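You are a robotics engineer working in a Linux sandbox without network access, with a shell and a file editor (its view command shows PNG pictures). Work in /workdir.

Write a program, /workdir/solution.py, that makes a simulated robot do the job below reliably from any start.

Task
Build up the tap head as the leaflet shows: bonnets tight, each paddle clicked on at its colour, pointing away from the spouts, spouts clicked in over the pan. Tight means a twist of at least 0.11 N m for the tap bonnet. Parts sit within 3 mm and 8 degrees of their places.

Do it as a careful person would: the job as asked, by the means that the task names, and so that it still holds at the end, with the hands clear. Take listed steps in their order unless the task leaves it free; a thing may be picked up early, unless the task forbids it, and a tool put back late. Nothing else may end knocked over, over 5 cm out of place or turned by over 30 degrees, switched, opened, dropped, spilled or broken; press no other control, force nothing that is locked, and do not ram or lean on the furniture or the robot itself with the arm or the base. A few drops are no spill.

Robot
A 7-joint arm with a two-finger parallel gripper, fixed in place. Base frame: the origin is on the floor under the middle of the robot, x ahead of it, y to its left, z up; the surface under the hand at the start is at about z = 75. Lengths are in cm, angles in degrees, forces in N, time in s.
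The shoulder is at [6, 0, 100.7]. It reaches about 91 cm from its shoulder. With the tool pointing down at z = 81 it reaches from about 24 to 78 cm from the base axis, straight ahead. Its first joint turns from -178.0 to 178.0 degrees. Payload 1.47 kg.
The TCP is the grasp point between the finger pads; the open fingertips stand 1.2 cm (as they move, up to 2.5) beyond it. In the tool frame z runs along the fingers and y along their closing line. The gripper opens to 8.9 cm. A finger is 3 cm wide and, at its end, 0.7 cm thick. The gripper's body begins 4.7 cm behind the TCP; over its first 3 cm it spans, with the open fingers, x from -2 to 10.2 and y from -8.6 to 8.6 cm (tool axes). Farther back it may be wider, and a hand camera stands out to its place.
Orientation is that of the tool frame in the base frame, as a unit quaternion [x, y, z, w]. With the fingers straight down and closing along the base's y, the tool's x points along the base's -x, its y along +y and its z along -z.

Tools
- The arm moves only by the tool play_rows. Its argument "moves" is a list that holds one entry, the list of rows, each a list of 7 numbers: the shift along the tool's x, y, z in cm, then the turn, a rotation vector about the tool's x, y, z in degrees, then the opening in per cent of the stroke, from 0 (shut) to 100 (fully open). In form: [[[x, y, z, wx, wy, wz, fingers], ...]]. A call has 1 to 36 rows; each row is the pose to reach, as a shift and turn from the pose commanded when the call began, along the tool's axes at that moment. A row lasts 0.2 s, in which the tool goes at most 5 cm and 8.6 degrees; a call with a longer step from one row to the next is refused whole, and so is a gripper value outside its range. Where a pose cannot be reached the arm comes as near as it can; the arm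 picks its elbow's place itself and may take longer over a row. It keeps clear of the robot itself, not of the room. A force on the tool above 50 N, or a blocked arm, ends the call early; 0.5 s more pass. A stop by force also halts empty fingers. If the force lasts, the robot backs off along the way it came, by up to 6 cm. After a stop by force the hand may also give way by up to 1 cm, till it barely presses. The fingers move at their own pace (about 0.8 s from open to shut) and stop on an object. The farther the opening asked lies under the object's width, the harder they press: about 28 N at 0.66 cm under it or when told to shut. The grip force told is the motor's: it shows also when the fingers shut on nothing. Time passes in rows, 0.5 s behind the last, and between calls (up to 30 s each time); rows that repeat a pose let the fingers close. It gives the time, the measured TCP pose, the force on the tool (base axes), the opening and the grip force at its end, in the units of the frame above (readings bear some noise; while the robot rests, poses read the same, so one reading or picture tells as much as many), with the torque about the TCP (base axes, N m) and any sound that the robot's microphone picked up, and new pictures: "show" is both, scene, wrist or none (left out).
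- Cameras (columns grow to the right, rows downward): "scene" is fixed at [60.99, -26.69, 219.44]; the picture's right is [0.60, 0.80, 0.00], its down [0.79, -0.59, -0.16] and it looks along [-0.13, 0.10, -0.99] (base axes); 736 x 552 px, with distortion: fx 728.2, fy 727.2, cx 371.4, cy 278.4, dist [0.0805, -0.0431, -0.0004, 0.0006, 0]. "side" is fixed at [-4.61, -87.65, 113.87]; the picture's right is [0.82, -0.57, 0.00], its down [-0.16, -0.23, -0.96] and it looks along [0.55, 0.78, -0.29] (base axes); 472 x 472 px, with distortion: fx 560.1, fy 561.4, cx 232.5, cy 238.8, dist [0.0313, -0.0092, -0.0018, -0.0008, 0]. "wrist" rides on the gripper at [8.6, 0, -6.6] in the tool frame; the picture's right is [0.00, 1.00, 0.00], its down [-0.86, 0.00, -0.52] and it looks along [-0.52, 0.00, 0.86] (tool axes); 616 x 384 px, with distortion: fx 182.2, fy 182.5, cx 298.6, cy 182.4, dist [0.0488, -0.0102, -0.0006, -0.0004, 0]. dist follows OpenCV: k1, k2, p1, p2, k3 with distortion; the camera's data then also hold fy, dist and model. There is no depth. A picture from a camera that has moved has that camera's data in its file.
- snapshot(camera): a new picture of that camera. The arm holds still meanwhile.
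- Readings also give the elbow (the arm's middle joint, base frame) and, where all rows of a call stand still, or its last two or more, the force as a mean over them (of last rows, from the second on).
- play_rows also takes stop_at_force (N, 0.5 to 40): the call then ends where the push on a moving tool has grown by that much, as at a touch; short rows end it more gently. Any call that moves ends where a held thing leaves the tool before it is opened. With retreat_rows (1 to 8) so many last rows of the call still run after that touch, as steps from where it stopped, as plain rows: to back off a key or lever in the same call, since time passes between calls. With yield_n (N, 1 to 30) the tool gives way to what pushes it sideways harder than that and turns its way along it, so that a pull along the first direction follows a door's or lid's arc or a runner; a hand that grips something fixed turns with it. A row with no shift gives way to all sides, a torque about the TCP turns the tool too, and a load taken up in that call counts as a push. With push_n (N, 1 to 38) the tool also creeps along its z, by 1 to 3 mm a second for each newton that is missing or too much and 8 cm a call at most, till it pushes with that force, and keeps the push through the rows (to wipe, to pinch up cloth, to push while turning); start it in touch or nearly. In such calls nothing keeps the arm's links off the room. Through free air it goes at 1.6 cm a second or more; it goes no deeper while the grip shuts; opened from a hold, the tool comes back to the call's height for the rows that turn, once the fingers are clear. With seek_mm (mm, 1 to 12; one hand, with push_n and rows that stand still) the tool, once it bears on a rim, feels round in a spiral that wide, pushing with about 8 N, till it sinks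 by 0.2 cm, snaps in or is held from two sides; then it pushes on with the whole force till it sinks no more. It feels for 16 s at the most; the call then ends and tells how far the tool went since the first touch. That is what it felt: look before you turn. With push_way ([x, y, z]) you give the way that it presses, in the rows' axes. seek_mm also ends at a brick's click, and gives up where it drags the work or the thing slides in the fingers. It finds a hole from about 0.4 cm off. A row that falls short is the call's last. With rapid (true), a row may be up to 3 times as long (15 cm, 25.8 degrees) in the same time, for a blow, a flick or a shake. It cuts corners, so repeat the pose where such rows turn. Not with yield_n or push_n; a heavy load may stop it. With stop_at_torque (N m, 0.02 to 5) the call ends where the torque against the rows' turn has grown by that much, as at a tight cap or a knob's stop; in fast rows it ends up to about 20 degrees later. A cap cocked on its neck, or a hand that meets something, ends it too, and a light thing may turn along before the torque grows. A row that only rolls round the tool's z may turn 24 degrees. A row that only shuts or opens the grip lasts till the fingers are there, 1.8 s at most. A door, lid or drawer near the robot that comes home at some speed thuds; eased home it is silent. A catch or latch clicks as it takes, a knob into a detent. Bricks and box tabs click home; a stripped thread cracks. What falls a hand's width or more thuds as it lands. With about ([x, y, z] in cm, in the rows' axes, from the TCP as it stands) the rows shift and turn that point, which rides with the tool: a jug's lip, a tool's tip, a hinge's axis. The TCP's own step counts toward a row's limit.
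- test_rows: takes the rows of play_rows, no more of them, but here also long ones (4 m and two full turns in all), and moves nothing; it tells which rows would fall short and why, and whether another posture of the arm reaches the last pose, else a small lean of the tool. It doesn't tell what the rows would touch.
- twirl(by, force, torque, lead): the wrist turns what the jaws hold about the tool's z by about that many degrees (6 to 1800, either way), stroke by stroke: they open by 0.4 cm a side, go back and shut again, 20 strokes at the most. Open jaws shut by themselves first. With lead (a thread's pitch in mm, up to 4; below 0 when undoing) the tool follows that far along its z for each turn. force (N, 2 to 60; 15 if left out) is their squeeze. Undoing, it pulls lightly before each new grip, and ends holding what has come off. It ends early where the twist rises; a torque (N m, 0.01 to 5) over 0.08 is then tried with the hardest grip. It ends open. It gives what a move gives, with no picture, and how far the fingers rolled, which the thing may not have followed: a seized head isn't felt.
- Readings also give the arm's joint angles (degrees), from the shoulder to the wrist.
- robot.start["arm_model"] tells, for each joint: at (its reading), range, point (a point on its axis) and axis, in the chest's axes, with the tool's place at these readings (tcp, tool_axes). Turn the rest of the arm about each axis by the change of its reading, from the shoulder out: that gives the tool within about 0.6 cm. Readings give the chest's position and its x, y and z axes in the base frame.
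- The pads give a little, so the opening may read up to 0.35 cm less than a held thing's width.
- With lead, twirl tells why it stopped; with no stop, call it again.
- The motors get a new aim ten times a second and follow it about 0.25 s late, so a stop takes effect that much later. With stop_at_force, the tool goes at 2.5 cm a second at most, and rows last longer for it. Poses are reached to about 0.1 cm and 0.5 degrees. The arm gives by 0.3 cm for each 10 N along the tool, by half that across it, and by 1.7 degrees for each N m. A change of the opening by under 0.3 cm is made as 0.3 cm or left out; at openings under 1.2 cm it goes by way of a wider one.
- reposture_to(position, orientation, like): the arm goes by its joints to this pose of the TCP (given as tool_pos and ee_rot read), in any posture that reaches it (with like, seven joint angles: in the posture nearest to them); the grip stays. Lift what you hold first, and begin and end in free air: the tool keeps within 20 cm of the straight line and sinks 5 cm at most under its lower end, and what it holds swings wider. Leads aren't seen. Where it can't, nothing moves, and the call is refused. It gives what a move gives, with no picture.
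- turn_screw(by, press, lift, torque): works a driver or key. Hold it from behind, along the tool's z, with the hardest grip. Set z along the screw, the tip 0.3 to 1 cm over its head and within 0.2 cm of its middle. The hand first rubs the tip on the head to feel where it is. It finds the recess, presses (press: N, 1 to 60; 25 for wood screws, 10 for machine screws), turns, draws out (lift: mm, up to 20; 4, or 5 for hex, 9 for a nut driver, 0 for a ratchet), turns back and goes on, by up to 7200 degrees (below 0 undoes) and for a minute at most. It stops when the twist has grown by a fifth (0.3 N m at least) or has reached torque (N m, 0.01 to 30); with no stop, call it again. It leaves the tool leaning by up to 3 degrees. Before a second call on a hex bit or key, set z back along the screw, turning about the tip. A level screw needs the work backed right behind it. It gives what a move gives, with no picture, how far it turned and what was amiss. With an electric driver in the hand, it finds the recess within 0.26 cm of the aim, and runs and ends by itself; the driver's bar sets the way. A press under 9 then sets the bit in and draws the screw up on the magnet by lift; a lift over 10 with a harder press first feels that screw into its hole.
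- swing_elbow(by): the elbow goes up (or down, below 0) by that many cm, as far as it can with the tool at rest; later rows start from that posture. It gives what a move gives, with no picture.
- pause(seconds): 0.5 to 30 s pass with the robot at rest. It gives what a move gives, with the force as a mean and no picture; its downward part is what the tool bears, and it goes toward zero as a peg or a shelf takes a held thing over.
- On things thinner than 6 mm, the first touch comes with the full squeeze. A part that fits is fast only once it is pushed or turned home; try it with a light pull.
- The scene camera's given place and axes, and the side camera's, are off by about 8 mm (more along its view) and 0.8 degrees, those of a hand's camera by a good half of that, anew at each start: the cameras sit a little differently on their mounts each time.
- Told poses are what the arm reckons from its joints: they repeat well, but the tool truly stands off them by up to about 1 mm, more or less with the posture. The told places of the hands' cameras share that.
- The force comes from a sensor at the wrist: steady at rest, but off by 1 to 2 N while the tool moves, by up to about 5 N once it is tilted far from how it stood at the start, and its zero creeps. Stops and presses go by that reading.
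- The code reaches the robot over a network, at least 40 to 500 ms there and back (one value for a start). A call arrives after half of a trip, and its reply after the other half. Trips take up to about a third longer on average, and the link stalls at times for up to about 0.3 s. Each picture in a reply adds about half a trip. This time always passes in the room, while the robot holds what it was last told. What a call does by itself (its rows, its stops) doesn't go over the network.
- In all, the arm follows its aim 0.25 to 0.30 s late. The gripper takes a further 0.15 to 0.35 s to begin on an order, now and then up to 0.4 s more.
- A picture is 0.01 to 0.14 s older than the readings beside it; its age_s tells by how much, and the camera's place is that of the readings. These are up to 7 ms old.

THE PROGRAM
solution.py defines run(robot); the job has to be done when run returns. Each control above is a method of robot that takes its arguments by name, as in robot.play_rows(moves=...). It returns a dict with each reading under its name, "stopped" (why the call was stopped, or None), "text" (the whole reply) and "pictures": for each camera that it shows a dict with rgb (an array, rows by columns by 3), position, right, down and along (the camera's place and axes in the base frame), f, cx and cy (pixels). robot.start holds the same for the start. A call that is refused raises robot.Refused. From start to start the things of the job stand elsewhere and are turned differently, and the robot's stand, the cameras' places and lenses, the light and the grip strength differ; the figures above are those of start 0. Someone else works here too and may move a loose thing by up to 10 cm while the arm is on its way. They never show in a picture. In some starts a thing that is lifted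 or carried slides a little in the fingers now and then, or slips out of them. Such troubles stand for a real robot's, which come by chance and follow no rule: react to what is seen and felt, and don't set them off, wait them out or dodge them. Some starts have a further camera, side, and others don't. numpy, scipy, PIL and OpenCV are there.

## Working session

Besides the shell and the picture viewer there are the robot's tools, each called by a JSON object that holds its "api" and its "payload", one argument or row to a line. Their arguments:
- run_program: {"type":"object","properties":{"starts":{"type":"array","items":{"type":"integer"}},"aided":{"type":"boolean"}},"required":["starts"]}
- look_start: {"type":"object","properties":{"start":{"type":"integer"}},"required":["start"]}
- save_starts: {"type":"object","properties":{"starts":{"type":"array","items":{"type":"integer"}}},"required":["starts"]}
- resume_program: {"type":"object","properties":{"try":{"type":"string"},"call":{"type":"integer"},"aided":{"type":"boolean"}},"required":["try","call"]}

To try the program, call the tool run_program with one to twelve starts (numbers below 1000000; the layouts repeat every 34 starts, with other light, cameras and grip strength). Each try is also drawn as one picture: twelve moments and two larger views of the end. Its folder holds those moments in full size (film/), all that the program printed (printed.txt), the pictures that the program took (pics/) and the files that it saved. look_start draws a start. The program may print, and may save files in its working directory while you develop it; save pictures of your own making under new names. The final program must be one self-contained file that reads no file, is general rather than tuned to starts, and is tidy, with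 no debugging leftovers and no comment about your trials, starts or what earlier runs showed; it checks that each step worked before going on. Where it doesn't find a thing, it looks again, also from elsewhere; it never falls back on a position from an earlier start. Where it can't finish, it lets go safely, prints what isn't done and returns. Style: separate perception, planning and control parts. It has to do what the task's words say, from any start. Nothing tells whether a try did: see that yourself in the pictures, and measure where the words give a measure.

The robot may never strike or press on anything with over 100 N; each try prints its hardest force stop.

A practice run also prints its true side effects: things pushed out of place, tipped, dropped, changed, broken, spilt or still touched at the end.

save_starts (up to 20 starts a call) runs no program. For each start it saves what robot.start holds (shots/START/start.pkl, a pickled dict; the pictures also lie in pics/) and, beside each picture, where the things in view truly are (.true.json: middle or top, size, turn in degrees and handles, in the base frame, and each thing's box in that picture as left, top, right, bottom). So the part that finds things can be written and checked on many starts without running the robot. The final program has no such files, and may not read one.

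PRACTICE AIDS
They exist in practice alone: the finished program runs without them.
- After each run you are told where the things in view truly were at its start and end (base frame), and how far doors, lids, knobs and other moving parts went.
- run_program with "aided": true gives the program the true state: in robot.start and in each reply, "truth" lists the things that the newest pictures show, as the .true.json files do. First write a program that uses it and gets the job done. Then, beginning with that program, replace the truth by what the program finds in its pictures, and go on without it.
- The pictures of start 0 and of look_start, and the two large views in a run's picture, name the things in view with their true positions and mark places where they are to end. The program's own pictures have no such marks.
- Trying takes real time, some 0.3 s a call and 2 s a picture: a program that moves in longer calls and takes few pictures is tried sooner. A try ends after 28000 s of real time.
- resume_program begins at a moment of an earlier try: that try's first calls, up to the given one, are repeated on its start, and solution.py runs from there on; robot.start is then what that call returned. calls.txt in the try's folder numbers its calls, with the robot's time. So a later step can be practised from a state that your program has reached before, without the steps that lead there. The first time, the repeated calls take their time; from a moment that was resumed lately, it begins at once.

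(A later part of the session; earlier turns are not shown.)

```bash
cd /workdir && cat src/55_plan.py
```

```text
# =============================================================================
# Planning: free space, grasps and routes
# =============================================================================

def skin(solids, spacing):
    """Points spread over the surface of some convex solids."""
    points = []
    for solid in solids:
        lattice = box(*(np.linspace(a, b, 2 + int((b - a) / spacing)) for a, b in zip(solid.min(0), solid.max(0))))
        faces = ConvexHull(solid).equations
        depth = (lattice @ faces[:, :3].T + faces[:, 3]).max(1)
        points += [solid, lattice[(depth < 1e-6) & (depth > -0.4 * spacing)]]
    return np.vstack(points)


@lru_cache(maxsize=None)
def hand_points(opening):
    """Points on the fingers, and on the rest of the hand, in the tool frame."""
    solids = finger_solids(opening)
    return skin(solids[0:3] + solids[4:7], 0.6), skin([solids[3], solids[7]] + HAND_BODY, 1.5)


class Space(Grid):
    """How high things stand on the bench, and how far points stay from them."""
    MARGINS = np.array([0.0, 0.2, 0.4, 0.8, 1.4, 2.2])
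    COLUMN = 12.0                                # radius kept free round the robot's own column

    def __init__(self, stock, shoulder, without):
        super().__init__(stock.head)
        self.shoulder = shoulder
        self.heights = np.zeros(self.SHAPE, np.float32)
        solids = [solid for thing in stock.things if thing is not without for solid in thing.solids]
        for solid in sorted(solids, key=lambda solid: solid[:, 2].max()):
            hull = cv2.convexHull(np.round(self.cells(solid) * 16).astype(np.int32))
            cv2.fillConvexPoly(self.heights, hull, float(solid[:, 2].max() - self.frame.p[2]), shift=4)
        own = self.cover(without.solids if without else [], 1.2)
        self.heights = np.maximum(self.heights, stock.unknown * ~own)
        self.grown = [cv2.dilate(self.heights, disc(2 * round(margin / self.STEP) + 1)) for margin in self.MARGINS]

    def room(self, points, floor=-np.inf, coarse=True):
        """How far the nearest of some points stays from all that rises over a floor."""
        cells = np.round(self.cells(points)).astype(int)
        index = tuple(np.clip(cells[..., 1 - k], 0, self.SHAPE[k] - 1) for k in (0, 1))
        room = np.full(points.shape[:-1], -1.0)
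        for margin, grown in list(zip(self.MARGINS, self.grown))[3 * coarse:]:
            tops = grown[index] + self.frame.p[2]
            room = np.maximum(room, np.minimum(np.where(tops > floor + 0.1, points[..., 2] - tops, 9.0), margin + 0.1))
        column = np.linalg.norm((points - self.shoulder)[..., :2], axis=-1) - self.COLUMN
        return np.minimum(room, np.where(points[..., 2] < self.shoulder[2] - 8, column, 9.0)).min(-1)

    def free_spots(self):
        """Places on the bench, inside the station, with nothing near."""
        free = cv2.distanceTransform((self.heights < 0.2).astype(np.uint8), cv2.DIST_L2, 5) * self.STEP
        spots = [self.frame.at([x, y, 0]) for x in np.arange(-16, 14, 2.0) for y in np.arange(-36, 37, 2.0)]
        return [(spot, float(lookup(free, self.cells(spot[None]))[0])) for spot in spots
                if 36 < np.linalg.norm((spot - self.shoulder)[:2]) < 62]


@dataclass(frozen=True)
class Hold:
    """A way to take a part, told in the level frame that it rests in."""
    width: float                                 # between the pads
    squeeze: float                               # how far under its width the jaws are sent
    edge: tuple                                  # best and greatest height at which the pads' edge meets it
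    yaws: tuple                                  # headings of the tool
    pitches: tuple
    offsets: tuple = (0.0,)                      # of the part from the middle of the pads
    at: tuple = (0, 0, 0)                        # the point of the part that it is taken at
    slack: tuple = (0,)                          # turns that the closing jaws may give it
    tip_to: float = None                         # the pitch at which it is set down, if the hand is to tip it over


ALL_ROUND = tuple(range(0, 360, 10))
LEANS = (0, 12, -12, 24, 36, 48)
OFF_MIDDLE = (0.0, 0.5, -0.5, 0.9, -0.9)


def paddle_tipping(*yaws):
    return [Hold(5.83, 0.7, (0.12, 0.45), yaws, (0, -8, 8), (-0.6, -0.3), at=(1.83, 0, 0.95), tip_to=62)]


def spout_tipping(yaw):
    return [Hold(1.0, 1.0, (0.12, 0.25), (yaw,), (-20, -14, -26), (1.5,), at=(0, 0, 5.3))]


HOLDS = {                                        # for each rest; only the very first hold serves to fit the part
    PAN: [[Hold(5.6, 0.7, (1.0, 1.4), (90, 270), (0, 10, -10))]],
    GRILLE: [[Hold(0.6, 0.6, (1.9, 2.4), (0, 180), (0, 10, -10, 20, -20)),
              Hold(4.7, 0.7, (0.5, 1.2), (90, 270), (0, 10, -10))]],
    PLUNGER: [[Hold(0.6, 0.6, (2.6, 3.2), ALL_ROUND, LEANS, OFF_MIDDLE)],
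              [Hold(0.6, 0.6, (0.08, 0.15), (90,), (-16, -10, -22), (1.5,), at=(0, 0, 4.1), tip_to=70),
               Hold(1.6, 0.5, (0.15, 0.6), (90, 270), LEANS, OFF_MIDDLE, at=(0, 0, 0.5))]],
    SPRING: [[Hold(1.4, 0.35, (0.7, 1.1), ALL_ROUND, LEANS, OFF_MIDDLE + (1.15, -1.15))],
             [Hold(1.4, 0.35, (0.12, 0.45), (90, 270), (0,), (-1.0, -0.6), at=(0, 0, 0.75), tip_to=62),
              Hold(1.4, 0.35, (0.12, 0.55), (90, 270), LEANS, OFF_MIDDLE + (1.3, -1.3), at=(0, 0, 0.75)),
              Hold(1.5, 0.45, (0.3, 1.05), (0, 180), LEANS, OFF_MIDDLE + (1.2, -1.2), at=(0, 0, 0.75)),
              Hold(1.95, 0.9, (0.2, 0.8), (20, 45, 70, 110, 135, 160, 200, 225, 250, 290, 315, 340), LEANS, OFF_MIDDLE,
                   at=(0, 0, 0.75))]],
    BONNET: [[Hold(3.14, 0.7, (0.4, 1.1), ALL_ROUND, LEANS, OFF_MIDDLE)]],
    PADDLE: [[Hold(2.16, 0.7, (0.3, 1.0), (180, 173, 187, 0, 7, -7), LEANS + (-24,), OFF_MIDDLE),
              Hold(1.6, 0.7, (0.2, 0.7), (0, 180), LEANS + (-24,), OFF_MIDDLE, at=(3.2, 0, 0)),
              Hold(5.83, 0.7, (0.15, 0.55), (90, 270), LEANS, OFF_MIDDLE, at=(1.83, 0, 0)),
              Hold(2.16, 0.7, (0.3, 1.0), (20, -20, 160, 200, 35, -35, 145, 215), LEANS, OFF_MIDDLE)]]
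    + [tipping + [Hold(width, 0.7, (0.3, 1.0), (0, 180), LEANS, OFF_MIDDLE, at=(0, 0, 0.95))]
       for tipping, width in ((paddle_tipping(90), 1.9), (paddle_tipping(270), 1.9), (paddle_tipping(90, 270), 2.16))],
    SPOUT: [[Hold(1.0, 1.0, (4.9, 4.9), (180,), (0,), slack=(0, 8, -8, 16, -16))], spout_tipping(90), spout_tipping(270)],
}


@dataclass(frozen=True)
class Grasp:
    tool: Pose                                   # the tool in the part's frame, once it is held
    width: float
    squeeze: float
    opening: float                               # on the way down to it
    cost: float
    rest: np.ndarray                             # how the part is turned when set down from this grasp
    slack: float = 0.0
    fits: bool = False                           # good enough to fit the part with

    def on(self, pose):
        """Where the tool goes to take a part at a pose."""
        return Pose(pose.p, about_z(self.slack) @ pose.R) @ self.tool


def pinch(yaw, pitch, offset, tips, width):
    """The tool round the vertical through the origin, with the lowest corner of its pads at a height."""
    R = tool_axes(yaw, pitch)
    end = np.array([offset, 0.0, fingertip_reach(width)])
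    lowest = np.array([-1.5 * np.sign(pitch), 0.0, end[2]])
    return Pose(np.r_[-(R @ end)[:2], tips - (R @ lowest)[2]], R)


def pad_rise(pitch, offset):
    """How much higher than their lowest corner the pads meet a part."""
    return (1.5 + offset * np.sign(pitch)) * abs(np.sin(np.radians(pitch)))


@lru_cache(maxsize=None)
def all_grasps(kind, rest):
    """The grasps that the holds of a part allow in one of its rests."""
    lying, grasps = kind.rests[rest], []
    for rank, hold in enumerate(HOLDS[kind][rest]):
        best, highest = hold.edge
        for yaw, pitch, offset, slack in product(hold.yaws, hold.pitches, hold.offsets, hold.slack):
            rise = pad_rise(pitch, offset)
            skew = 0 if kind.round else abs(wrap(4 * yaw)) / 4
            cost = 4 * rank + abs(pitch - hold.pitches[0]) / 15 + abs(offset - hold.offsets[0]) + (abs(slack) + skew) / 15
            low = max(best - 0.4 * rise, min(best, 0.15))
            if low + rise > highest:
                continue
            for tips in (low, highest - rise) if highest - rise > low + 0.2 else (low,):
                tool = lying.inverse() @ pinch(yaw, pitch, offset, tips, hold.width).shifted(lying.at(hold.at) * [1, 1, 0])
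                left = tool_axes(yaw, hold.tip_to or pitch) @ tool.R.T
                grasps += [Grasp(tool, hold.width, hold.squeeze, hold.width + gap, cost + 3 * (tips - low) + (1.6 - gap) / 2,
                                 left, slack, fits=rest == rank == 0) for gap in (1.6, 0.7)]
    return grasps


class Planner:
    """Plans for the bench as it is known, leaving out the part in question."""

    def __init__(self, kinematics, stock, without=None):
        self.kin, self.stock = kinematics, stock
        self.space = Space(stock, kinematics.shoulder, without)

    def strain(self, pose, opening, floor):
        """What a tool pose costs for want of room; infinite where the hand would touch something."""
        fingers, body = hand_points(round(opening, 1))
        body_room = self.space.room(pose.at(body))
        finger_room = self.space.room(pose.at(fingers), floor, coarse=False)
        if body_room < 0.3 or finger_room < 0.04:
            return np.inf
        return 4 * max(0.9 - finger_room, 0) + 0.6 * (2.3 - body_room) ** 2 + (self.kin.polar(pose)[5] / 180 - 1) ** 2

    def reaches(self, *poses):
        """Whether the arm gets to some poses with its wrist clear of things."""
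        for pose in poses:
            angles = self.kin.solve(pose)
            if angles is None or self.space.room(self.kin.forward(angles)[1][4] + ring(6.0, -6.0)) < 0.5:
                return False
        return True

    def grasps(self, thing):
        """The grasps of a part that have room and are in reach, the best first."""
        options = all_grasps(thing.kind, thing.rest)
        queue = [(grasp.cost, False, k) for k, grasp in enumerate(options)]
        heapq.heapify(queue)
        while queue:
            cost, weighed, k = heapq.heappop(queue)
            pose = options[k].on(thing.pose)
            if weighed:
                if self.reaches(pose, hover_over(thing, pose)):
                    yield options[k]
            elif self.kin.may_reach(pose):
                strain = self.strain(pose, options[k].opening, thing.bottom)
                if np.isfinite(strain):
                    heapq.heappush(queue, (cost + strain, True, k))

    def best_goal(self, grasp, goals, lift):
        """Of some (cost, pose) for a held part, the best that the hand can bring it down to, or None."""
        ranked = [(cost + self.strain(pose @ grasp.tool, grasp.width + 0.8, np.inf), pose) for cost, pose in goals]
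        for cost, pose in sorted(ranked, key=lambda entry: entry[0]):
            if np.isfinite(cost) and self.reaches(pose @ grasp.tool, (pose @ grasp.tool).raised(lift)):
                return pose
        return None

    def to_place(self, thing, place):
        """(grasp, the part's pose at its place) for fitting it in one go, or None."""
        turns = range(0, 360, 15) if thing.kind.round else (0, 180) if thing.kind in (PAN, GRILLE) else (0,)
        goals = [(0.0, place @ Pose.flat(0, 0, 0, yaw)) for yaw in turns]
        for grasp in islice(self.grasps(thing), 30 if thing.upright else 0):
            goal = grasp.fits and self.best_goal(grasp, goals, 6.0)
            if goal:
                return grasp, goal
        return None

    def to_free_spot(self, thing):
        """(grasp, the part's pose elsewhere) for setting it down where it is easier to take, or None."""
        for grasp in islice(self.grasps(thing), 8):
            for goals in islice(self.rack_holes() if thing.kind is SPOUT else self.bench_spots(thing, grasp), 20):
                goal = self.best_goal(grasp, goals, 6.0)
                if goal:
                    return grasp, goal
        return None

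    def bench_spots(self, thing, grasp):
        """For one free spot after another, the best first, the (cost, pose) in which a held part has room there."""
        points = skin(thing.kind.solids, 1.0) @ grasp.rest.T
        foot = -points[:, 2].min() * UP
        spots = [(np.linalg.norm(spot - thing.pose.p) / 25 + max(8 - free, 0), spot)
                 for spot, free in self.space.free_spots() if free > 3 and np.linalg.norm((spot - thing.pose.p)[:2]) > 3]
        for _, spot in sorted(spots, key=lambda entry: entry[0])[::3]:
            spins = {yaw: about_z(heading(spot - self.kin.shoulder) + yaw) for yaw in range(-180, 180, 20)}
            goals = [(0 if thing.kind.round else abs(yaw) / 60, Pose(spot + foot, spin @ grasp.rest))
                     for yaw, spin in spins.items() if self.space.room(spot + foot + points @ spin.T, spot[2]) > 1.4]
            if goals:
                yield goals

    def rack_holes(self):
        """For each hole of the rack, the (cost, pose) in which a spout has room there and can be taken again."""
        arch = np.vstack(SPOUT_SOLIDS[3:])
        for rack, hole in product([thing for thing in self.stock.loose if thing.kind is RACK], RACK_HOLES):
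            poses = [rack.pose @ Pose.flat(0, hole, RACK_FLOOR, yaw) for yaw in range(0, 360, 15)]
            yield [(0.0, pose) for pose in poses
                   if self.space.room(pose.at(arch)) > 0.8 and any(self.grasps(Thing(SPOUT, pose)))]

    def lookout(self, points, height, axes, mount):
        """A tool pose with the hand camera some height over some points, turned as near to some axes as can be."""
        middle = points.mean(0)
        outward = unit((middle - self.kin.shoulder) * [1, 1, 0])
        turned = [axes] + [tool_axes(heading(outward) + 180 + yaw, pitch)
                           for pitch in (5, 20, 40) for yaw in (0, 25, -25, 50, -50, 90, -90)]
        options = [(np.linalg.norm(turn_vector(R @ axes.T)) / 60 + abs(back) / 3 + rise / 4,
                    Pose(middle + (height + rise) * UP - back * outward - R @ mount.p, R))
                   for R in turned for back in (0, 3, -3, 6, -6, 10, 15) for rise in (0, 3, 7)]
        for _, pose in sorted(options, key=lambda entry: entry[0]):
            x, y, z = (pose @ mount).local(points).T
            if (np.abs(x) < 1.2 * z).all() and (y > -0.85 * z).all() and (y < 0.3 * z).all() \
                    and self.kin.may_reach(pose) and self.clear([pose], [FULL_OPENING]) and self.reaches(pose):
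                return pose
        raise Trouble("no pose to look from")

    def clear(self, poses, openings, load=(), tight=()):
        """Whether the hand, at some openings and with the points of its load, keeps well off all things.

        Right over some tight poses less room will do.
        """
        hands = [hand_points(round(opening, 1)) for opening in openings]
        points = np.vstack([fingers[::3] for fingers, _ in hands] + [hands[-1][1], *load])
        for pose in poses:
            aside = min([np.abs(pose.at(points[::20]) - end.at(points[::20]))[:, :2].max() for end in tight], default=99)
            if self.space.room(pose.at(points), coarse=aside > 3) < min(1.45, 0.25 + 0.2 * aside):
                return False
        return True

    def route(self, start, goal, wrist, openings, load=()):
        """A path that goes up as far as needed, sweeps round the robot and comes straight down."""
        for tight, height, (inner, outer) in product(((), (start, goal)), (0, 10, 13, 17, 22, 28, 34),
                                                     ((0, 99), (34, 64), (40, 52))):
            ends = [pose.at_height(max(pose.p[2], BENCH_Z + height)) for pose in (start, goal)]
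            vias = [self.kin.within(pose, inner, outer) for pose in ends]
            for first, last in ((ends[0], ends[1]), (start, ends[1]), (ends[0], goal), (start, goal)):
                sweep = self.kin.sweep([first, *vias, last], wrist)
                if self.clear(sweep[::-1], sorted(openings), load, tight) and self.reaches(first, *sweep[::-4]):
                    return cornered(line(start, first), sweep, line(last, goal))
        raise Trouble("no free way for the arm")


def hover_over(thing, grasp_pose):
    """The pose above a grasp from which the hand camera sees the part beyond the fingertips."""
    tips = grasp_pose.at([0, 0, 2.5])[2]
    return grasp_pose.raised(thing.top + 4.0 - tips)
```

```bash
cd /workdir && cat src/30_bench.py
```

```text
# =============================================================================
# Perception: what lies on the bench
# =============================================================================

def disc(width):
    return cv2.getStructuringElement(cv2.MORPH_ELLIPSE, (width, width))


def stamp(shape, outlines, grow=0):
    image = np.zeros(shape, np.uint8)
    for points in outlines:
        cv2.fillConvexPoly(image, cv2.convexHull(np.round(points * 16).astype(np.int32)), 1, shift=4)
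    return cv2.dilate(image, disc(2 * grow + 1))


def blobs(mask):
    """The (column, row) cells of each connected patch of a mask."""
    count, labels = cv2.connectedComponents(mask.astype(np.uint8))
    cells = np.argwhere(labels)
    return [cells[labels[tuple(cells.T)] == k, ::-1] for k in range(1, count)]


def steepness(view, points):
    rays = view.camera.p - points
    return rays[..., 2] / np.linalg.norm(rays, axis=-1)


def best_views(views, points, count=4):
    """The views that show some points best: whole, near and from above."""
    def worth(view):
        middle = points.mean(0)
        shown = (view.sample(view.map("open"), points) > 0.99).mean()
        return shown ** 2 * max(steepness(view, middle) - 0.45, 0) / np.linalg.norm(view.camera.p - middle)

    return [view for view in sorted(views, key=worth, reverse=True)[:count] if worth(view) > 0]


class Grid:
    """Square cells over the station, laid out along the head's axes."""
    STEP = 0.2
    HALF = np.array([36.0, 62.0])
    SHAPE = tuple(2 * round(half / 0.2) + 1 for half in HALF)

    def __init__(self, head):
        self.frame = head.spot(-5, 0, 0)

    def cells(self, points):
        """(column, row) of some points."""
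        return ((self.frame.local(points)[..., :2] + self.HALF) / self.STEP)[..., ::-1]

    def place(self, cell, yaw=0.0):
        return self.frame @ Pose.flat(*(np.asarray(cell)[::-1] * self.STEP - self.HALF), 0.0, yaw)

    def cover(self, solids, grow=0.0):
        return stamp(self.SHAPE, [self.cells(solid) for solid in solids], round(grow / self.STEP)) > 0


class Ground(Grid):
    """The footprints of all things: the cells where no good view sees wood. What is explained gets erased."""

    def __init__(self, views, head):
        super().__init__(head)
        self.views = views
        points = plane_grid(self.frame.raised(0.8), *self.HALF, self.STEP)
        self.pixels = [view.project(points).astype(np.float32) for view in views]
        worth = np.array([lookup(view.map("open"), pixels) * steepness(view, points)
                          for view, pixels in zip(views, self.pixels)])
        self.order = np.argsort(-worth, 0)[:4]
        self.usable = np.take_along_axis(worth, self.order, 0) > 0.5
        self.explained = [np.zeros(view.rgb.shape[:2], np.uint8) for view in views]

        self.solid = np.where(self.usable, self.layers("solid"), 1.0).min(0).astype(np.float32)
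        self.dark = np.where(self.usable, self.layers("dark"), 1.0).min(0).astype(np.float32)
        shine = np.where(self.usable, self.layers("shine"), np.nan)
        self.shine = np.nan_to_num(np.sort(shine, 0)[1]).astype(np.float32)
        self.colour = colour_masks(self.layers("tint")[0] * self.usable[0, ..., None])
        floor = (self.solid > 0.5).mean(1) > 0.9
        self.bench = np.convolve(floor, np.ones(7), "same")[:, None] == 0
        self.solid *= self.bench * ~tape_cells(self.colour["yellow"] & (self.solid > 0.3))

    def layers(self, name, images=None):
        """A pixel map as each cell's best views show it."""
        images = images or [view.map(name) for view in self.views]
        layers = np.array([lookup(image, pixels) for image, pixels in zip(images, self.pixels)])
        return np.take_along_axis(layers, self.order.reshape(self.order.shape + (1,) * (layers.ndim - 3)), 0)

    def erase(self, solids):
        for view, explained in zip(self.views, self.explained):
            explained |= view.paint(solids, 2)
        hidden = (self.layers(None, self.explained) > 0) | ~self.usable
        self.solid[hidden.all(0) & self.usable[0] | self.cover(solids, 0.3)] = 0.0

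    def heights(self):
        """How high the things not yet explained may be: low in front, and as steep as a leaflet at the back.

        Off the bench there is a token height, so that nothing gets set down there.
        """
        footprints = cv2.morphologyEx(((self.solid > 0.5) & self.usable[0]).astype(np.uint8), cv2.MORPH_OPEN, disc(9))
        back = np.arange(self.SHAPE[0]) * self.STEP - self.HALF[0] - 7.0
        return np.where(self.bench, footprints * np.clip(1.75 * back, 5.0, 27.0)[:, None], 0.25).astype(np.float32)

    def matches(self, kind, evidence):
        """The poses at which a long thing's footprint stands out, the best first."""
        evidence = cv2.morphologyEx(evidence, cv2.MORPH_CLOSE, disc(5))[::2, ::2]
        scores = []
        for yaw in range(0, 180, 3):
            inside = stamp((73, 73), [(kind.solids[0] @ about_z(yaw).T)[:, 1::-1] * 0.95 / (2 * self.STEP) + 36])
            band = cv2.dilate(inside, disc(7)) - cv2.dilate(inside, disc(3))
            scores.append(cv2.filter2D(evidence, -1, inside / inside.sum() - band / band.sum()))
        best = np.max(scores, 0)
        while best.max() > 0.45:
            column, row = cv2.minMaxLoc(best)[3]
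            yield self.place((2 * column, 2 * row), 3 * np.argmax([score[row, column] for score in scores]))
            cv2.circle(best, (column, row), 8, 0.0, -1)

    def patches(self, colour, smallest, largest):
        """The middle of each footprint of a colour and an area, turned along its length."""
        mask = cv2.morphologyEx(self.solid * self.colour[colour], cv2.MORPH_CLOSE, disc(5))
        found = []
        for cells in blobs(cv2.blur(mask, (3, 3)) > 0.35):
            if smallest < len(cells) * self.STEP ** 2 < largest:
                along = np.linalg.svd(cells - cells.mean(0), full_matrices=False)[2][0]
                found.append(self.place(cells.mean(0), heading(along[::-1])))
        return found

    def glints(self, barred):
        """(strength, place) of small spots that shine like chrome, outside of some barred cells."""
        lines = np.maximum(*(cv2.morphologyEx(self.shine, cv2.MORPH_OPEN, np.ones(shape, np.uint8))
                             for shape in ((1, 17), (17, 1))))
        spots = cv2.GaussianBlur(self.shine - lines, (0, 0), 2.2)
        peaks = (spots == cv2.dilate(spots, disc(13))) & (spots > 0.03) & self.bench & ~barred
        return [(float(spots[row, column]), self.place((column, row))) for row, column in np.argwhere(peaks)]


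def tape_cells(yellow):
    """The cells of long yellow lines, but for those on which something yellow lies."""
    yellow = yellow.astype(np.uint8)
    lines = cv2.dilate((yellow.mean(0, keepdims=True) > 0.35).astype(np.uint8), np.ones((1, 3), np.uint8))
    beside = cv2.morphologyEx(yellow * (1 - lines), cv2.MORPH_OPEN, np.ones((3, 2), np.uint8))
    return (yellow * lines * (1 - cv2.dilate(beside, np.ones((1, 21), np.uint8)))) > 0


def colour_masks(tint):
    u, v = np.moveaxis(tint, -1, 0)
    return {"red": v > 1.5, "orange": (v > 0.25) & (v <= 1.5), "yellow": (u > 1.2) & (v < -0.1),
            "blue": u < -0.9, "grey": (u > -0.9) & (u < 1.2) & (np.abs(v) <= 0.25)}


def settle(kind, guesses, views, shift=0.5, spin=8.0):
    """The thing at the best of some guessed poses, after fitting."""
    best = Thing(kind, guesses[0])
    for guess in guesses:
        thing = Thing(kind, guess)
        seen = best_views(views, np.vstack(thing.solids)[::3])
        if seen:
            thing.pose, thing.support = fit_outline(kind, guess, seen, on_bench(kind, thing.upright, shift, spin))
            best = max(best, thing, key=lambda t: t.support)
    return best


def hole_shows(pose, views):
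    """How surely, from 0 to 1, some views show a dark hole in the middle of a paddle hub's face at a pose."""
    depths = [0.0]
    centres = plane_grid(pose, 0.3, 0.3, 0.1).reshape(-1, 1, 3)
    for view in views:
        facing = unit(view.camera.p - pose.p) @ pose.R[:, 2]
        if facing > 0.3 and (view.sample(view.map("open"), pose.at(ring(1.1, 0))) > 0.99).all():
            hole, rim = (view.sample(view.map("light"), centres + ring(r, 0, 12) @ pose.R.T) for r in (0.14, 0.68))
            depths.append((1 - hole.mean(1) / (np.sort(rim, 1)[:, 1] + 1)).max())
    return float(ramp(np.max(depths), 0.15, 0.4))


def find_paddle(spot, views):
    """The paddle, lying in any way, whose footprint has its middle and its length at a spot."""
    def likelihood(paddle):
        under, top = paddle.pose @ Pose(np.zeros(3), turn([180, 0, 0])), paddle.pose @ Pose.flat(0, 0, 1.85)
        return paddle.support + 0.2 * (hole_shows(under, near) - hole_shows(top, near)) + 0.05 * paddle.upright

    near, turned = best_views(views, spot.p[None]), [spot, spot @ Pose.flat(0, 0, 0, 180)]
    return max((settle(PADDLE, [PADDLE.laid(rest, place) for place in turned], views, 0.8, 15.0)
                for rest in range(len(PADDLE.rests))), key=likelihood)


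def find_plunger(spot, views):
    """The plunger, standing or lying, whose cup is at a spot."""
    lying = [spot @ Pose.flat(0, 0, 0, yaw) @ PLUNGER.rests[1].shifted([0, 0.5, 0]) for yaw in range(0, 360, 20)]
    return settle(PLUNGER, [spot] + lying, views, 0.5, 12.0)


def find_leaflet(ground):
    """The leaflet, in slices: it leans back at 60 degrees from its front edge."""
    solid = cv2.morphologyEx((ground.solid > 0.5).astype(np.uint8), cv2.MORPH_CLOSE, disc(7))
    solid = cv2.morphologyEx(solid, cv2.MORPH_OPEN, np.ones((33, 33), np.uint8))
    columns = np.abs(np.arange(Grid.SHAPE[1]) * Grid.STEP - Grid.HALF[1]) < STATION_HALF_WIDTH - 2
    cells = max(blobs(solid * columns * (np.arange(Grid.SHAPE[0]) > Grid.SHAPE[0] // 2)[:, None]), key=len, default=[])
    if len(cells) * Grid.STEP ** 2 < 300:
        return []
    front = np.array([(c, cells[cells[:, 0] == c, 1].min()) for c in np.unique(cells[:, 0])])
    dy, dx, *middle = cv2.fitLine(front[10:-10].astype(np.float32), cv2.DIST_WELSCH, 0, 0.01, 0.01).ravel()
    edge = ground.place(middle, heading([dx * np.sign(dy), abs(dy)]) - 90)
    spread = edge.local([ground.place(cell).p for cell in cells[::7]])
    sides = spread[spread[:, 0] < 7, 1]
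    slices = [box((x, 22.0), (sides.min() - 0.2, sides.max() + 0.2), (0, 1.75 * (x + 0.6))) for x in np.arange(0, 15, 0.5)]
    return [Thing(Kind("leaflet", slices, []), edge)]


def find_long_things(ground, wanted):
    """The pan and the grille, if they are still loose, and the two dark holders."""
    things = []
    for kinds in ((PAN,), (RACK, PEG_PLATE), (RACK, PEG_PLATE), (GRILLE,)):
        kinds = [kind for kind in kinds if kind in wanted and kind not in [thing.kind for thing in things]]
        if kinds:
            evidence = {PAN: ground.solid * (1 - ground.dark), GRILLE: np.maximum(ground.solid, ground.dark * ground.bench)}
            for guess in islice(ground.matches(kinds[0], evidence.get(kinds[0], ground.solid)), 3):
                thing = max((settle(kind, [guess], ground.views, 0.8, 3.0) for kind in kinds), key=lambda t: t.support)
                if thing.support > 0.3:
                    things.append(thing)
                    ground.erase(thing.solids)
                    ground.dark[ground.cover(thing.solids, 1.0)] = 0.0
                    break
    return things


def find_spouts(rack, views):
    """The spouts that stand in a rack."""
    found = []
    arch = np.array([[x, 0, z] for x, z in SPOUT_PATH[3:-1]])
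    for hole in RACK_HOLES:
        guesses = [rack.pose @ Pose.flat(0, hole, RACK_FLOOR, yaw) @ Pose(np.zeros(3), turn([0, -SPOUT_LEAN, 0]))
                   for yaw in range(0, 360, 10)]
        seen = best_views(views, guesses[0].p + ring(4, 7, 8), 6)
        shine = [np.mean([view.sample(view.map("shine"), pose.at(arch)) for view in seen]) for pose in guesses]
        pose, support = fit_outline(SPOUT, guesses[int(np.argmax(shine))], seen, [(np.zeros(3), 8 * UP)])
        if support > 0.22:
            found.append(Thing(SPOUT, pose, support=support))
    return found


def floor_height(point, things):
    """The level that a small part at some place must be resting on."""
    tops = [BENCH_Z]
    for thing in things:
        if thing.kind in (TAP_HEAD, PEG_PLATE, RACK, GRILLE):
            spot = thing.pose.local(point)[:2]
            tops += [thing.pose.p[2] + solid[:, 2].max() for solid in thing.kind.solids
                     if (solid.min(0)[:2] < spot).all() and (spot < solid.max(0)[:2]).all()]
    return max(tops)


def find_springs(ground, things):
    """Whatever shines like a spring. Only a close look tells for sure, and whether it stands or lies."""
    head = things[0]
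    barred = [solid for thing in things[1:] if thing.kind is not PEG_PLATE for solid in thing.solids]
    barred += [head.pose.at(solid) for solid in (BLOCK, LUGS, POCKET[0])]
    footprints = cv2.blur(ground.solid, (5, 5))
    found = []
    for strength, spot in ground.glints(ground.cover(barred, 0.3)):
        floor = floor_height(spot.p, things)
        if floor > BENCH_Z or lookup(footprints, ground.cells(spot.p[None]))[0] > 0.4:
            spring = settle(SPRING, [spot.at_height(floor)], ground.views)
            found.append(replace(spring, support=spring.support + strength))
    return [spring for spring in found if spring.support > 0.24]


@dataclass
class Stock:
    """What is known to be on the bench."""
    head: Head
    fixed: list                                  # the tap head and what has been fitted to it
    loose: list = field(default_factory=list)
    unknown: np.ndarray = None                   # heights of all else, on the Grid
    decoys: list = field(default_factory=list)   # places that shine, but showed no spring from close by

    @property
    def things(self):
        return self.fixed + self.loose

    def beyond_tape(self, pose):
        return abs(self.head.pose.local(pose.p)[1]) - STATION_HALF_WIDTH

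    def update(self, views):
        """Finds all things in and near the station anew."""
        ground = Ground(views, self.head)
        ground.erase([solid for thing in self.fixed for solid in thing.solids])
        self.loose = find_leaflet(ground)
        ground.erase([solid for thing in self.loose for solid in thing.solids[::6]])
        self.loose += find_long_things(ground, {PAN, GRILLE, RACK, PEG_PLATE} - {thing.kind for thing in self.fixed})
        self.loose += [spout for rack in self.loose if rack.kind is RACK for spout in find_spouts(rack, views)]

        def keep(thing, least, colour=""):
            if thing.support > least and self.beyond_tape(thing.pose) < 10:
                self.loose.append(replace(thing, colour=colour))
                ground.erase(thing.solids)

        for colour in COLOURS:
            for spot in ground.patches(colour, 2.0, 20.0):
                keep(find_paddle(spot, views), 0.42, colour)
        for spot in ground.patches("orange", 0.4, 4.0):
            keep(find_plunger(spot, views), 0.32)
        for spot in ground.patches("grey", 4.0, 12.0):
            keep(settle(BONNET, [spot], views), 0.4)
        for spring in find_springs(ground, self.things):
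            if all(np.linalg.norm(spring.middle - place) > 0.6 for place in self.decoys):
                keep(spring, 0.0)
        self.unknown = ground.heights()

    def check_springs(self, view, area, half_x, half_y):
        """Replaces the springs guessed on a patch by those that a close view shows there. Gives these."""
        found = springs_in(view, area, half_x, half_y, partial(floor_height, things=self.things))
        for guess in [thing for thing in self.loose if thing.kind is SPRING]:
            if any(np.linalg.norm(guess.middle - spring.middle) < 1.25 for spring in found):
                self.loose.remove(guess)
            elif (np.abs(area.local(guess.middle)[:2]) < [half_x, half_y]).all():
                self.loose.remove(guess)
                self.decoys.append(guess.middle)
        self.loose += found
        return found

    def refit(self, thing, views, shift):
        """Fits a loose part's pose to close views. Gives how well the last of them bears it out."""
        if thing.kind is SPRING:
            if len(views) == 1:
                middle = thing.middle
                found = self.check_springs(views[0], Pose.flat(*middle[:2], middle[2] - 0.7), shift, shift)
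                if not found:
                    return 0.0
                nearest = min(found, key=lambda spring: np.linalg.norm(spring.middle - middle))
                thing.pose, thing.support = nearest.pose, nearest.support
                self.loose[self.loose.index(nearest)] = thing
                return thing.support
        elif thing.kind is SPOUT:
            rack = min((t for t in self.loose if t.kind is RACK), key=lambda t: np.linalg.norm(t.pose.p - thing.pose.p))
            hole = rack.pose.inverse() @ thing.pose
            rack.pose, _ = fit_outline(RACK, rack.pose, views, on_bench(RACK, True, shift, 3.0))
            thing.pose, _ = fit_outline(SPOUT, rack.pose @ hole, views, [(np.zeros(3), 8 * UP)])
        else:
            spin = 3.0 if thing.kind in (PAN, GRILLE) else 10.0
            thing.pose, _ = fit_outline(thing.kind, thing.pose, views, on_bench(thing.kind, thing.upright, shift, spin))
        thing.support = fit_outline(thing.kind, thing.pose, views[-1:], on_bench(thing.kind, True, 0.08, 0.3), 1)[1]
        return thing.support
```

```bash
cd /workdir && cat src/10_view.py src/25_fit.py src/27_spring.py
```

```text
# =============================================================================
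# Perception: pictures
# =============================================================================

@dataclass
class Rig:
    """What is known of the hand camera; refined once the tap head has been seen."""
    mount: Pose                                  # the told camera frame in the tool frame
    error: Pose = field(default_factory=lambda: Pose(np.zeros(3), np.eye(3)))
    wood: np.ndarray = None                      # chroma of the bench top
    white: np.ndarray = None                     # chroma of the tap head's deck


def told_camera(picture):
    u, _, vt = np.linalg.svd(np.array([picture["right"], picture["down"], picture["along"]]).T)
    return Pose(np.array(picture["position"], float), u @ vt)


def told_tool(reading):
    return Pose(np.array(reading["tool_pos"], float), Rotation.from_quat(reading["ee_rot"]).as_matrix())


def chroma(rgb):
    """Log ratios red/green and blue/green, which shade and exposure leave alone."""
    log = np.log(np.asarray(rgb, np.float32) + 6.0)
    return np.stack([log[..., 0] - log[..., 1], log[..., 2] - log[..., 1]], -1)


def ramp(value, zero, one):
    return np.clip((value - zero) / (one - zero), 0.0, 1.0).astype(np.float32)


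def lookup(image, pixels, outside=0.0):
    """Bilinear samples of an image at an array of (column, row) positions."""
    flat = np.asarray(pixels, np.float32).reshape(-1, 2)
    count = len(flat)
    grid = np.resize(flat, (count // 1024 + 1, min(count, 1024), 2))
    values = cv2.remap(image, grid, None, cv2.INTER_LINEAR,
                       borderMode=cv2.BORDER_CONSTANT, borderValue=(outside,) * 4)
    values = values.reshape((-1,) + image.shape[2:])[:count]
    return values.reshape(pixels.shape[:-1] + image.shape[2:])


def plane_grid(pose, half_x, half_y, step):
    """Points on the x-y plane of a pose; the first index runs along its x."""
    xs, ys = (np.arange(-round(h / step), round(h / step) + 1) * step for h in (half_x, half_y))
    x, y = np.meshgrid(xs, ys, indexing="ij")
    return pose.at(np.stack([x, y, np.zeros_like(x)], -1))


class View:
    """One picture of the hand camera with its geometry."""

    def __init__(self, picture, opening, rig):
        self.rgb = np.asarray(picture["rgb"], np.float32)[..., :3]
        self.told = told_camera(picture)
        self.opening, self.rig = opening, rig
        self.focal = np.array([picture["f"], picture.get("fy", picture["f"])], float)
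        self.centre = np.array([picture["cx"], picture["cy"]], float)
        self.dist = np.array(picture.get("dist", np.zeros(5)), float)
        self._maps = {}

    @property
    def camera(self):
        return self.told @ self.rig.error

    @property
    def tool(self):
        return self.told @ self.rig.mount.inverse()

    def project(self, points, camera=None):
        q = (camera or self.camera).local(points)
        depth = np.maximum(q[..., 2], 0.1)
        x, y = q[..., 0] / depth, q[..., 1] / depth
        r2 = np.minimum(x * x + y * y, 4.0)
        k1, k2, p1, p2, k3 = self.dist
        gain = 1 + r2 * (k1 + r2 * (k2 + r2 * k3))
        bent = np.stack([x * gain + 2 * p1 * x * y + p2 * (r2 + 2 * x * x),
                         y * gain + p1 * (r2 + 2 * y * y) + 2 * p2 * x * y], -1)
        return np.where(q[..., 2:] > 0.1, np.clip(bent, -20, 20) * self.focal + self.centre, -4000.0)

    def on_level(self, pixels, z):
        """Where the rays through some pixels meet the level z."""
        bent = (np.asarray(pixels, float).reshape(-1, 1, 2) - self.centre) / self.focal
        straight = cv2.undistortPointsIter(bent, np.eye(3), self.dist, None, None, (3, 30, 1e-6))
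        rays = np.c_[straight.reshape(-1, 2), np.ones(len(bent))] @ self.camera.R.T
        return self.camera.p + rays * ((z - self.camera.p[2]) / np.minimum(rays[:, 2:], -1e-3))

    def sample(self, image, points, outside=0.0):
        return lookup(image, self.project(points), outside)

    def paint(self, solids, grow=0):
        """Mask of the pixels that some convex solids cover."""
        mask = np.zeros(self.rgb.shape[:2], np.uint8)
        for solid in solids:
            pixels = self.project(solid)
            pixels = pixels[pixels[:, 0] > -3999]
            if len(pixels) > 2:
                hull = cv2.convexHull(np.round(pixels * 16).astype(np.int32))
                cv2.fillConvexPoly(mask, hull, 1, shift=4)
        return cv2.dilate(mask, np.ones((2 * grow + 1,) * 2, np.uint8))

    def map(self, name):
        """A per-pixel map by its name in PIXEL_MAPS, worked out once."""
        if name not in self._maps:
            self._maps[name] = PIXEL_MAPS[name](self)
        return self._maps[name]

    def forget(self):
        self._maps.clear()


def open_map(view):
    """1 where the hand itself does not block the picture."""
    body = box((-2.0, 3.9), (-5.5, 5.5), (-4.7, -7.0))
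    solids = [view.tool.at(s) for s in finger_solids(view.opening) + [body]]
    return 1.0 - view.paint(solids, 1 if view.rig.wood is not None else 10).astype(np.float32)


def tint_map(view):
    """Chroma as (u, v): anything grey is near (0, 0), the bench's wood near (1, 0)."""
    dx, dy = view.rig.wood - view.rig.white
    return ((view.map("chroma") - view.rig.white) @ np.array([[dx, -dy], [dy, dx]]) / (dx * dx + dy * dy)).astype(np.float32)


def solid_map(view):
    """1 where something other than the bench's wood shows."""
    u, v = np.moveaxis(view.map("tint"), -1, 0)
    other = np.maximum.reduce([ramp(u, 0.7, 0.35), ramp(np.abs(v), 0.18, 0.45), ramp(u, 1.45, 1.9)])
    light = view.map("light")
    around = cv2.medianBlur(light.astype(np.uint8), 31).astype(np.float32) + 5
    other = np.maximum(other, ramp(light / around, 0.55, 0.35))
    return cv2.morphologyEx(other, cv2.MORPH_CLOSE, np.ones((3, 3), np.uint8))


def shine_map(view):
    """High on thin streaks, light or dark, such as chrome shows."""
    light = view.map("light")
    streaks = np.abs(light - cv2.medianBlur(light.astype(np.uint8), 15)) / view.map("level")
    return cv2.GaussianBlur(np.minimum(streaks, 0.5), (0, 0), 1.5)


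PIXEL_MAPS = {
    "open": open_map,
    "chroma": lambda view: chroma(cv2.GaussianBlur(view.rgb, (0, 0), 0.6)),
    "light": lambda view: view.rgb.mean(-1),
    "level": lambda view: float(np.percentile(view.map("light"), 70)),
    "tint": tint_map,
    "solid": solid_map,
    "shine": shine_map,
    "dark": lambda view: ramp(cv2.GaussianBlur(view.map("light"), (0, 0), 2.0) / view.map("level"), 0.7, 0.55),
}


# =============================================================================
# Perception: fitting a thing's outline to pictures
# =============================================================================

def outline(view, solids):
    """Points on the outline of some convex solids that a view shows, and their outward pixel directions."""
    eye = view.camera.p

    def flatten(points):
        return (points[:, :2] - eye[:2]) / np.maximum(eye[2] - points[:, 2:], 0.5) * view.focal[0]

    hulls = [solid[cv2.convexHull(flatten(solid).astype(np.float32), returnPoints=False)[:, 0]] for solid in solids]
    points, normals = [], []
    for hull in hulls:
        loop = np.vstack([hull, hull[:1]])
        lengths = np.r_[0, np.cumsum(np.linalg.norm(np.diff(flatten(loop), axis=0), axis=1))]
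        marks = np.arange(0.7, lengths[-1] - 0.1, 1.5)
        here, ahead = (np.stack([np.interp(m, lengths, c) for c in loop.T], 1) for m in (marks, marks + 0.1))
        bare = np.ones(len(here), bool)
        for other in hulls:
            if other is not hull:
                corners = flatten(other)
                sides = np.roll(corners, -1, 0) - corners
                inward = sides[:, ::-1] * [-1, 1] / (np.linalg.norm(sides, axis=1, keepdims=True) + 1e-9)
                bare &= (flatten(here) @ inward.T - (corners * inward).sum(1)).min(1) < -0.3
        along = view.project(ahead) - view.project(here)
        points.append(here[bare])
        normals.append((along[:, ::-1] * [-1, 1] / (np.linalg.norm(along, axis=1, keepdims=True) + 1e-9))[bare])
    points, normals = np.vstack(points), np.vstack(normals)
    pixels = view.project(points)
    shown = np.all([lookup(view.map("open"), pixels + t * normals) > 0.99 for t in (-2, 3)], 0)
    return points[shown], normals[shown]


def edge_profiles(view, pixels, normals, offsets):
    """How much each offset along each normal looks like an edge; changes of hue count most."""
    inner, outer = (lookup(view.rgb, pixels[:, None] + normals[:, None] * (offsets + shift)[:, None])
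                    for shift in (-0.9, 0.9))
    grey = (inner - outer).mean(-1, keepdims=True)
    contrast = np.linalg.norm(inner - outer - grey, axis=-1) + 0.3 * np.abs(grey[..., 0])
    return np.tanh(contrast / (0.25 * view.map("level")))


def fit_outline(kind, pose, views, freedoms, rounds=2):
    """Moves a pose till the thing's outline lies on edges. Gives the pose and how well edges bear it out.

    Each freedom is (shift, turn) in the base frame: the farthest that the pose may be off in that way.
    """
    def moved(pose, amounts):
        shift, spin = np.tensordot(amounts, freedoms, 1)
        return Pose(pose.p + shift, turn(spin) @ pose.R)

    freedoms = np.array(freedoms, float)
    count, support = len(freedoms), 0.0
    lattice = np.array(list(np.ndindex(*[9 if count < 4 else 5] * count)), float)
    lattice = 2 * lattice / lattice.max() - 1
    for _ in range(rounds):
        seen = []
        for view in views:
            points, normals = map(np.vstack, zip(*(outline(view, [pose.at(s) for s in group]) for group in kind.looks)))
            pixels, own = view.project(points), pose.local(points)
            slopes = [((view.project(moved(pose, 0.1 * e).at(own)) - pixels) * normals).sum(1) * 10 for e in np.eye(count)]
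            seen.append((view, pixels, normals, np.array(slopes).T))
        slopes = np.vstack([s[3] for s in seen])
        if len(slopes) < 10:
            return pose, 0.0
        reach = np.ceil(1.4 * np.abs(slopes).sum(1).max())
        offsets = np.arange(-reach, reach + 0.1, 0.25)
        edges = np.vstack([edge_profiles(*s[:3], offsets) for s in seen if len(s[1])]).astype(np.float32)
        amounts = np.zeros(count)
        for size in (1.0, 0.3, 0.09):
            blur = max(2.4, size * np.percentile(np.abs(slopes), 90) * 0.7)
            smooth = cv2.GaussianBlur(edges, (0, 0), blur, sigmaY=1e-3)
            trials = amounts + size * lattice
            columns = np.clip(np.round((trials @ slopes.T + reach) * 4).astype(int), 0, len(offsets) - 1)
            scores = smooth[np.arange(len(slopes)), columns].mean(1)
            best = np.argmax(scores - 0.005 * (trials ** 2).sum(1))
            amounts, support = trials[best], float(scores[best])
        pose, freedoms = moved(pose, amounts), freedoms * 0.4
    return pose, support


def on_bench(kind, upright, shift, spin):
    """The freedoms of a thing that rests on something level."""
    still = np.zeros(3)
    ways = [([shift, 0, 0], still), ([0, shift, 0], still)]
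    return ways if kind.round and upright else ways + [(still, spin * UP)]
# =============================================================================
# Perception: springs, seen closely from above
# =============================================================================

COIL_STEP = 0.05                                 # cell size of the flattened picture
COIL_PITCH = 0.25
HELIX_ANGLE = -3.6


def offset(image, shift):
    """The flattened picture as it is at some shift (cm) from each cell."""
    warp = np.c_[np.eye(2), -np.asarray(shift)[1::-1] / COIL_STEP]
    return cv2.warpAffine(image, warp, image.shape[::-1], borderMode=cv2.BORDER_REPLICATE)


def ring_scores(light):
    """How much each cell looks like the middle of a bright coil round a darker hole."""
    smooth = cv2.GaussianBlur(light, (0, 0), 0.8)
    sides = []
    for direction in ring(1.0, 0, 20):
        hole, coil, outside = (offset(smooth, direction * radius) for radius in (0.40, 0.61, 0.82))
        sides.append(0.6 * np.tanh((coil - hole) / 0.2) + 0.4 * np.tanh(np.abs(coil - outside) / 0.2))
    return np.sort(sides, 0)[:13].mean(0)


def stripe_scores(light):
    """How strongly the turns of a lying spring show round each cell, and the heading across them."""
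    detail = cv2.GaussianBlur(light, (0, 0), 0.7) - cv2.GaussianBlur(light, (0, 0), 2.0)
    x, y = np.indices(light.shape) * COIL_STEP
    scores, directions = [], ring(1.0, 0, 48)[:24]
    for along in directions:
        phase = (2 * np.pi / COIL_PITCH * (x * along[0] + y * along[1])).astype(np.float32)
        across = np.cross(UP, along)
        waves = [cv2.GaussianBlur(detail * f(phase), (0, 0), 2.2) for f in (np.cos, np.sin)]
        waves = [sum(offset(wave, across * side) for side in (-0.3, -0.1, 0.1, 0.3)) / 4 for wave in waves]
        turns = [np.hypot(*(offset(wave, along * step) for wave in waves)) for step in np.arange(-0.5, 0.6, 0.25)]
        scores.append(1 / np.mean(1 / (np.array(turns) + 1e-3), 0))
    scores = np.array(scores)
    weights = np.maximum(scores - 0.6 * scores.max(0), 0)
    doubled = np.tensordot((directions @ [1, 1j, 0]) ** 2, weights, 1)
    return scores.max(0) / 0.04, np.angle(doubled, deg=True) / 2


def springs_in(view, area, half_x, half_y, floor_at):
    """The springs, standing or lying, that a close view shows on a patch round a pose; the clearest first."""
    points = plane_grid(area.raised(1.4), half_x + 1, half_y + 1, COIL_STEP)
    light = np.log(view.sample(view.map("light"), points) + 0.15 * view.map("level"))
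    shown = cv2.erode(view.sample(view.map("open"), points), disc(15), borderValue=0) > 0.99
    rings, (stripes, headings) = ring_scores(light), stripe_scores(light)
    found = []
    for scores, least in ((stripes, 0.9), (rings, 0.56)):
        peaks = (scores == cv2.dilate(scores, disc(25))) & (scores > least) & shown
        for cell in sorted(map(tuple, np.argwhere(peaks)), key=lambda cell: -scores[cell]):
            near = np.linalg.norm(points - points[cell], axis=-1) < (0.15 if scores is rings else 0.5)
            weights = near * np.maximum(scores - 0.8 * scores[cell], 0)
            seen = np.tensordot(weights, points, 2) / weights.sum()
            floor = floor_at(seen)
            top = view.on_level(view.project(seen), floor + (1.4 if scores is rings else 1.25))[0]
            pose = Pose.flat(*top[:2], floor)
            if scores is stripes:
                pose = SPRING.laid(1, Pose.flat(*pose.p, area.yaw + headings[cell] + HELIX_ANGLE + 90))
            spring = Thing(SPRING, pose, support=float(scores[cell]))
            if all(np.linalg.norm(spring.middle - other.middle) > 1.25 for other in found):
                found.append(spring)
    return found
```

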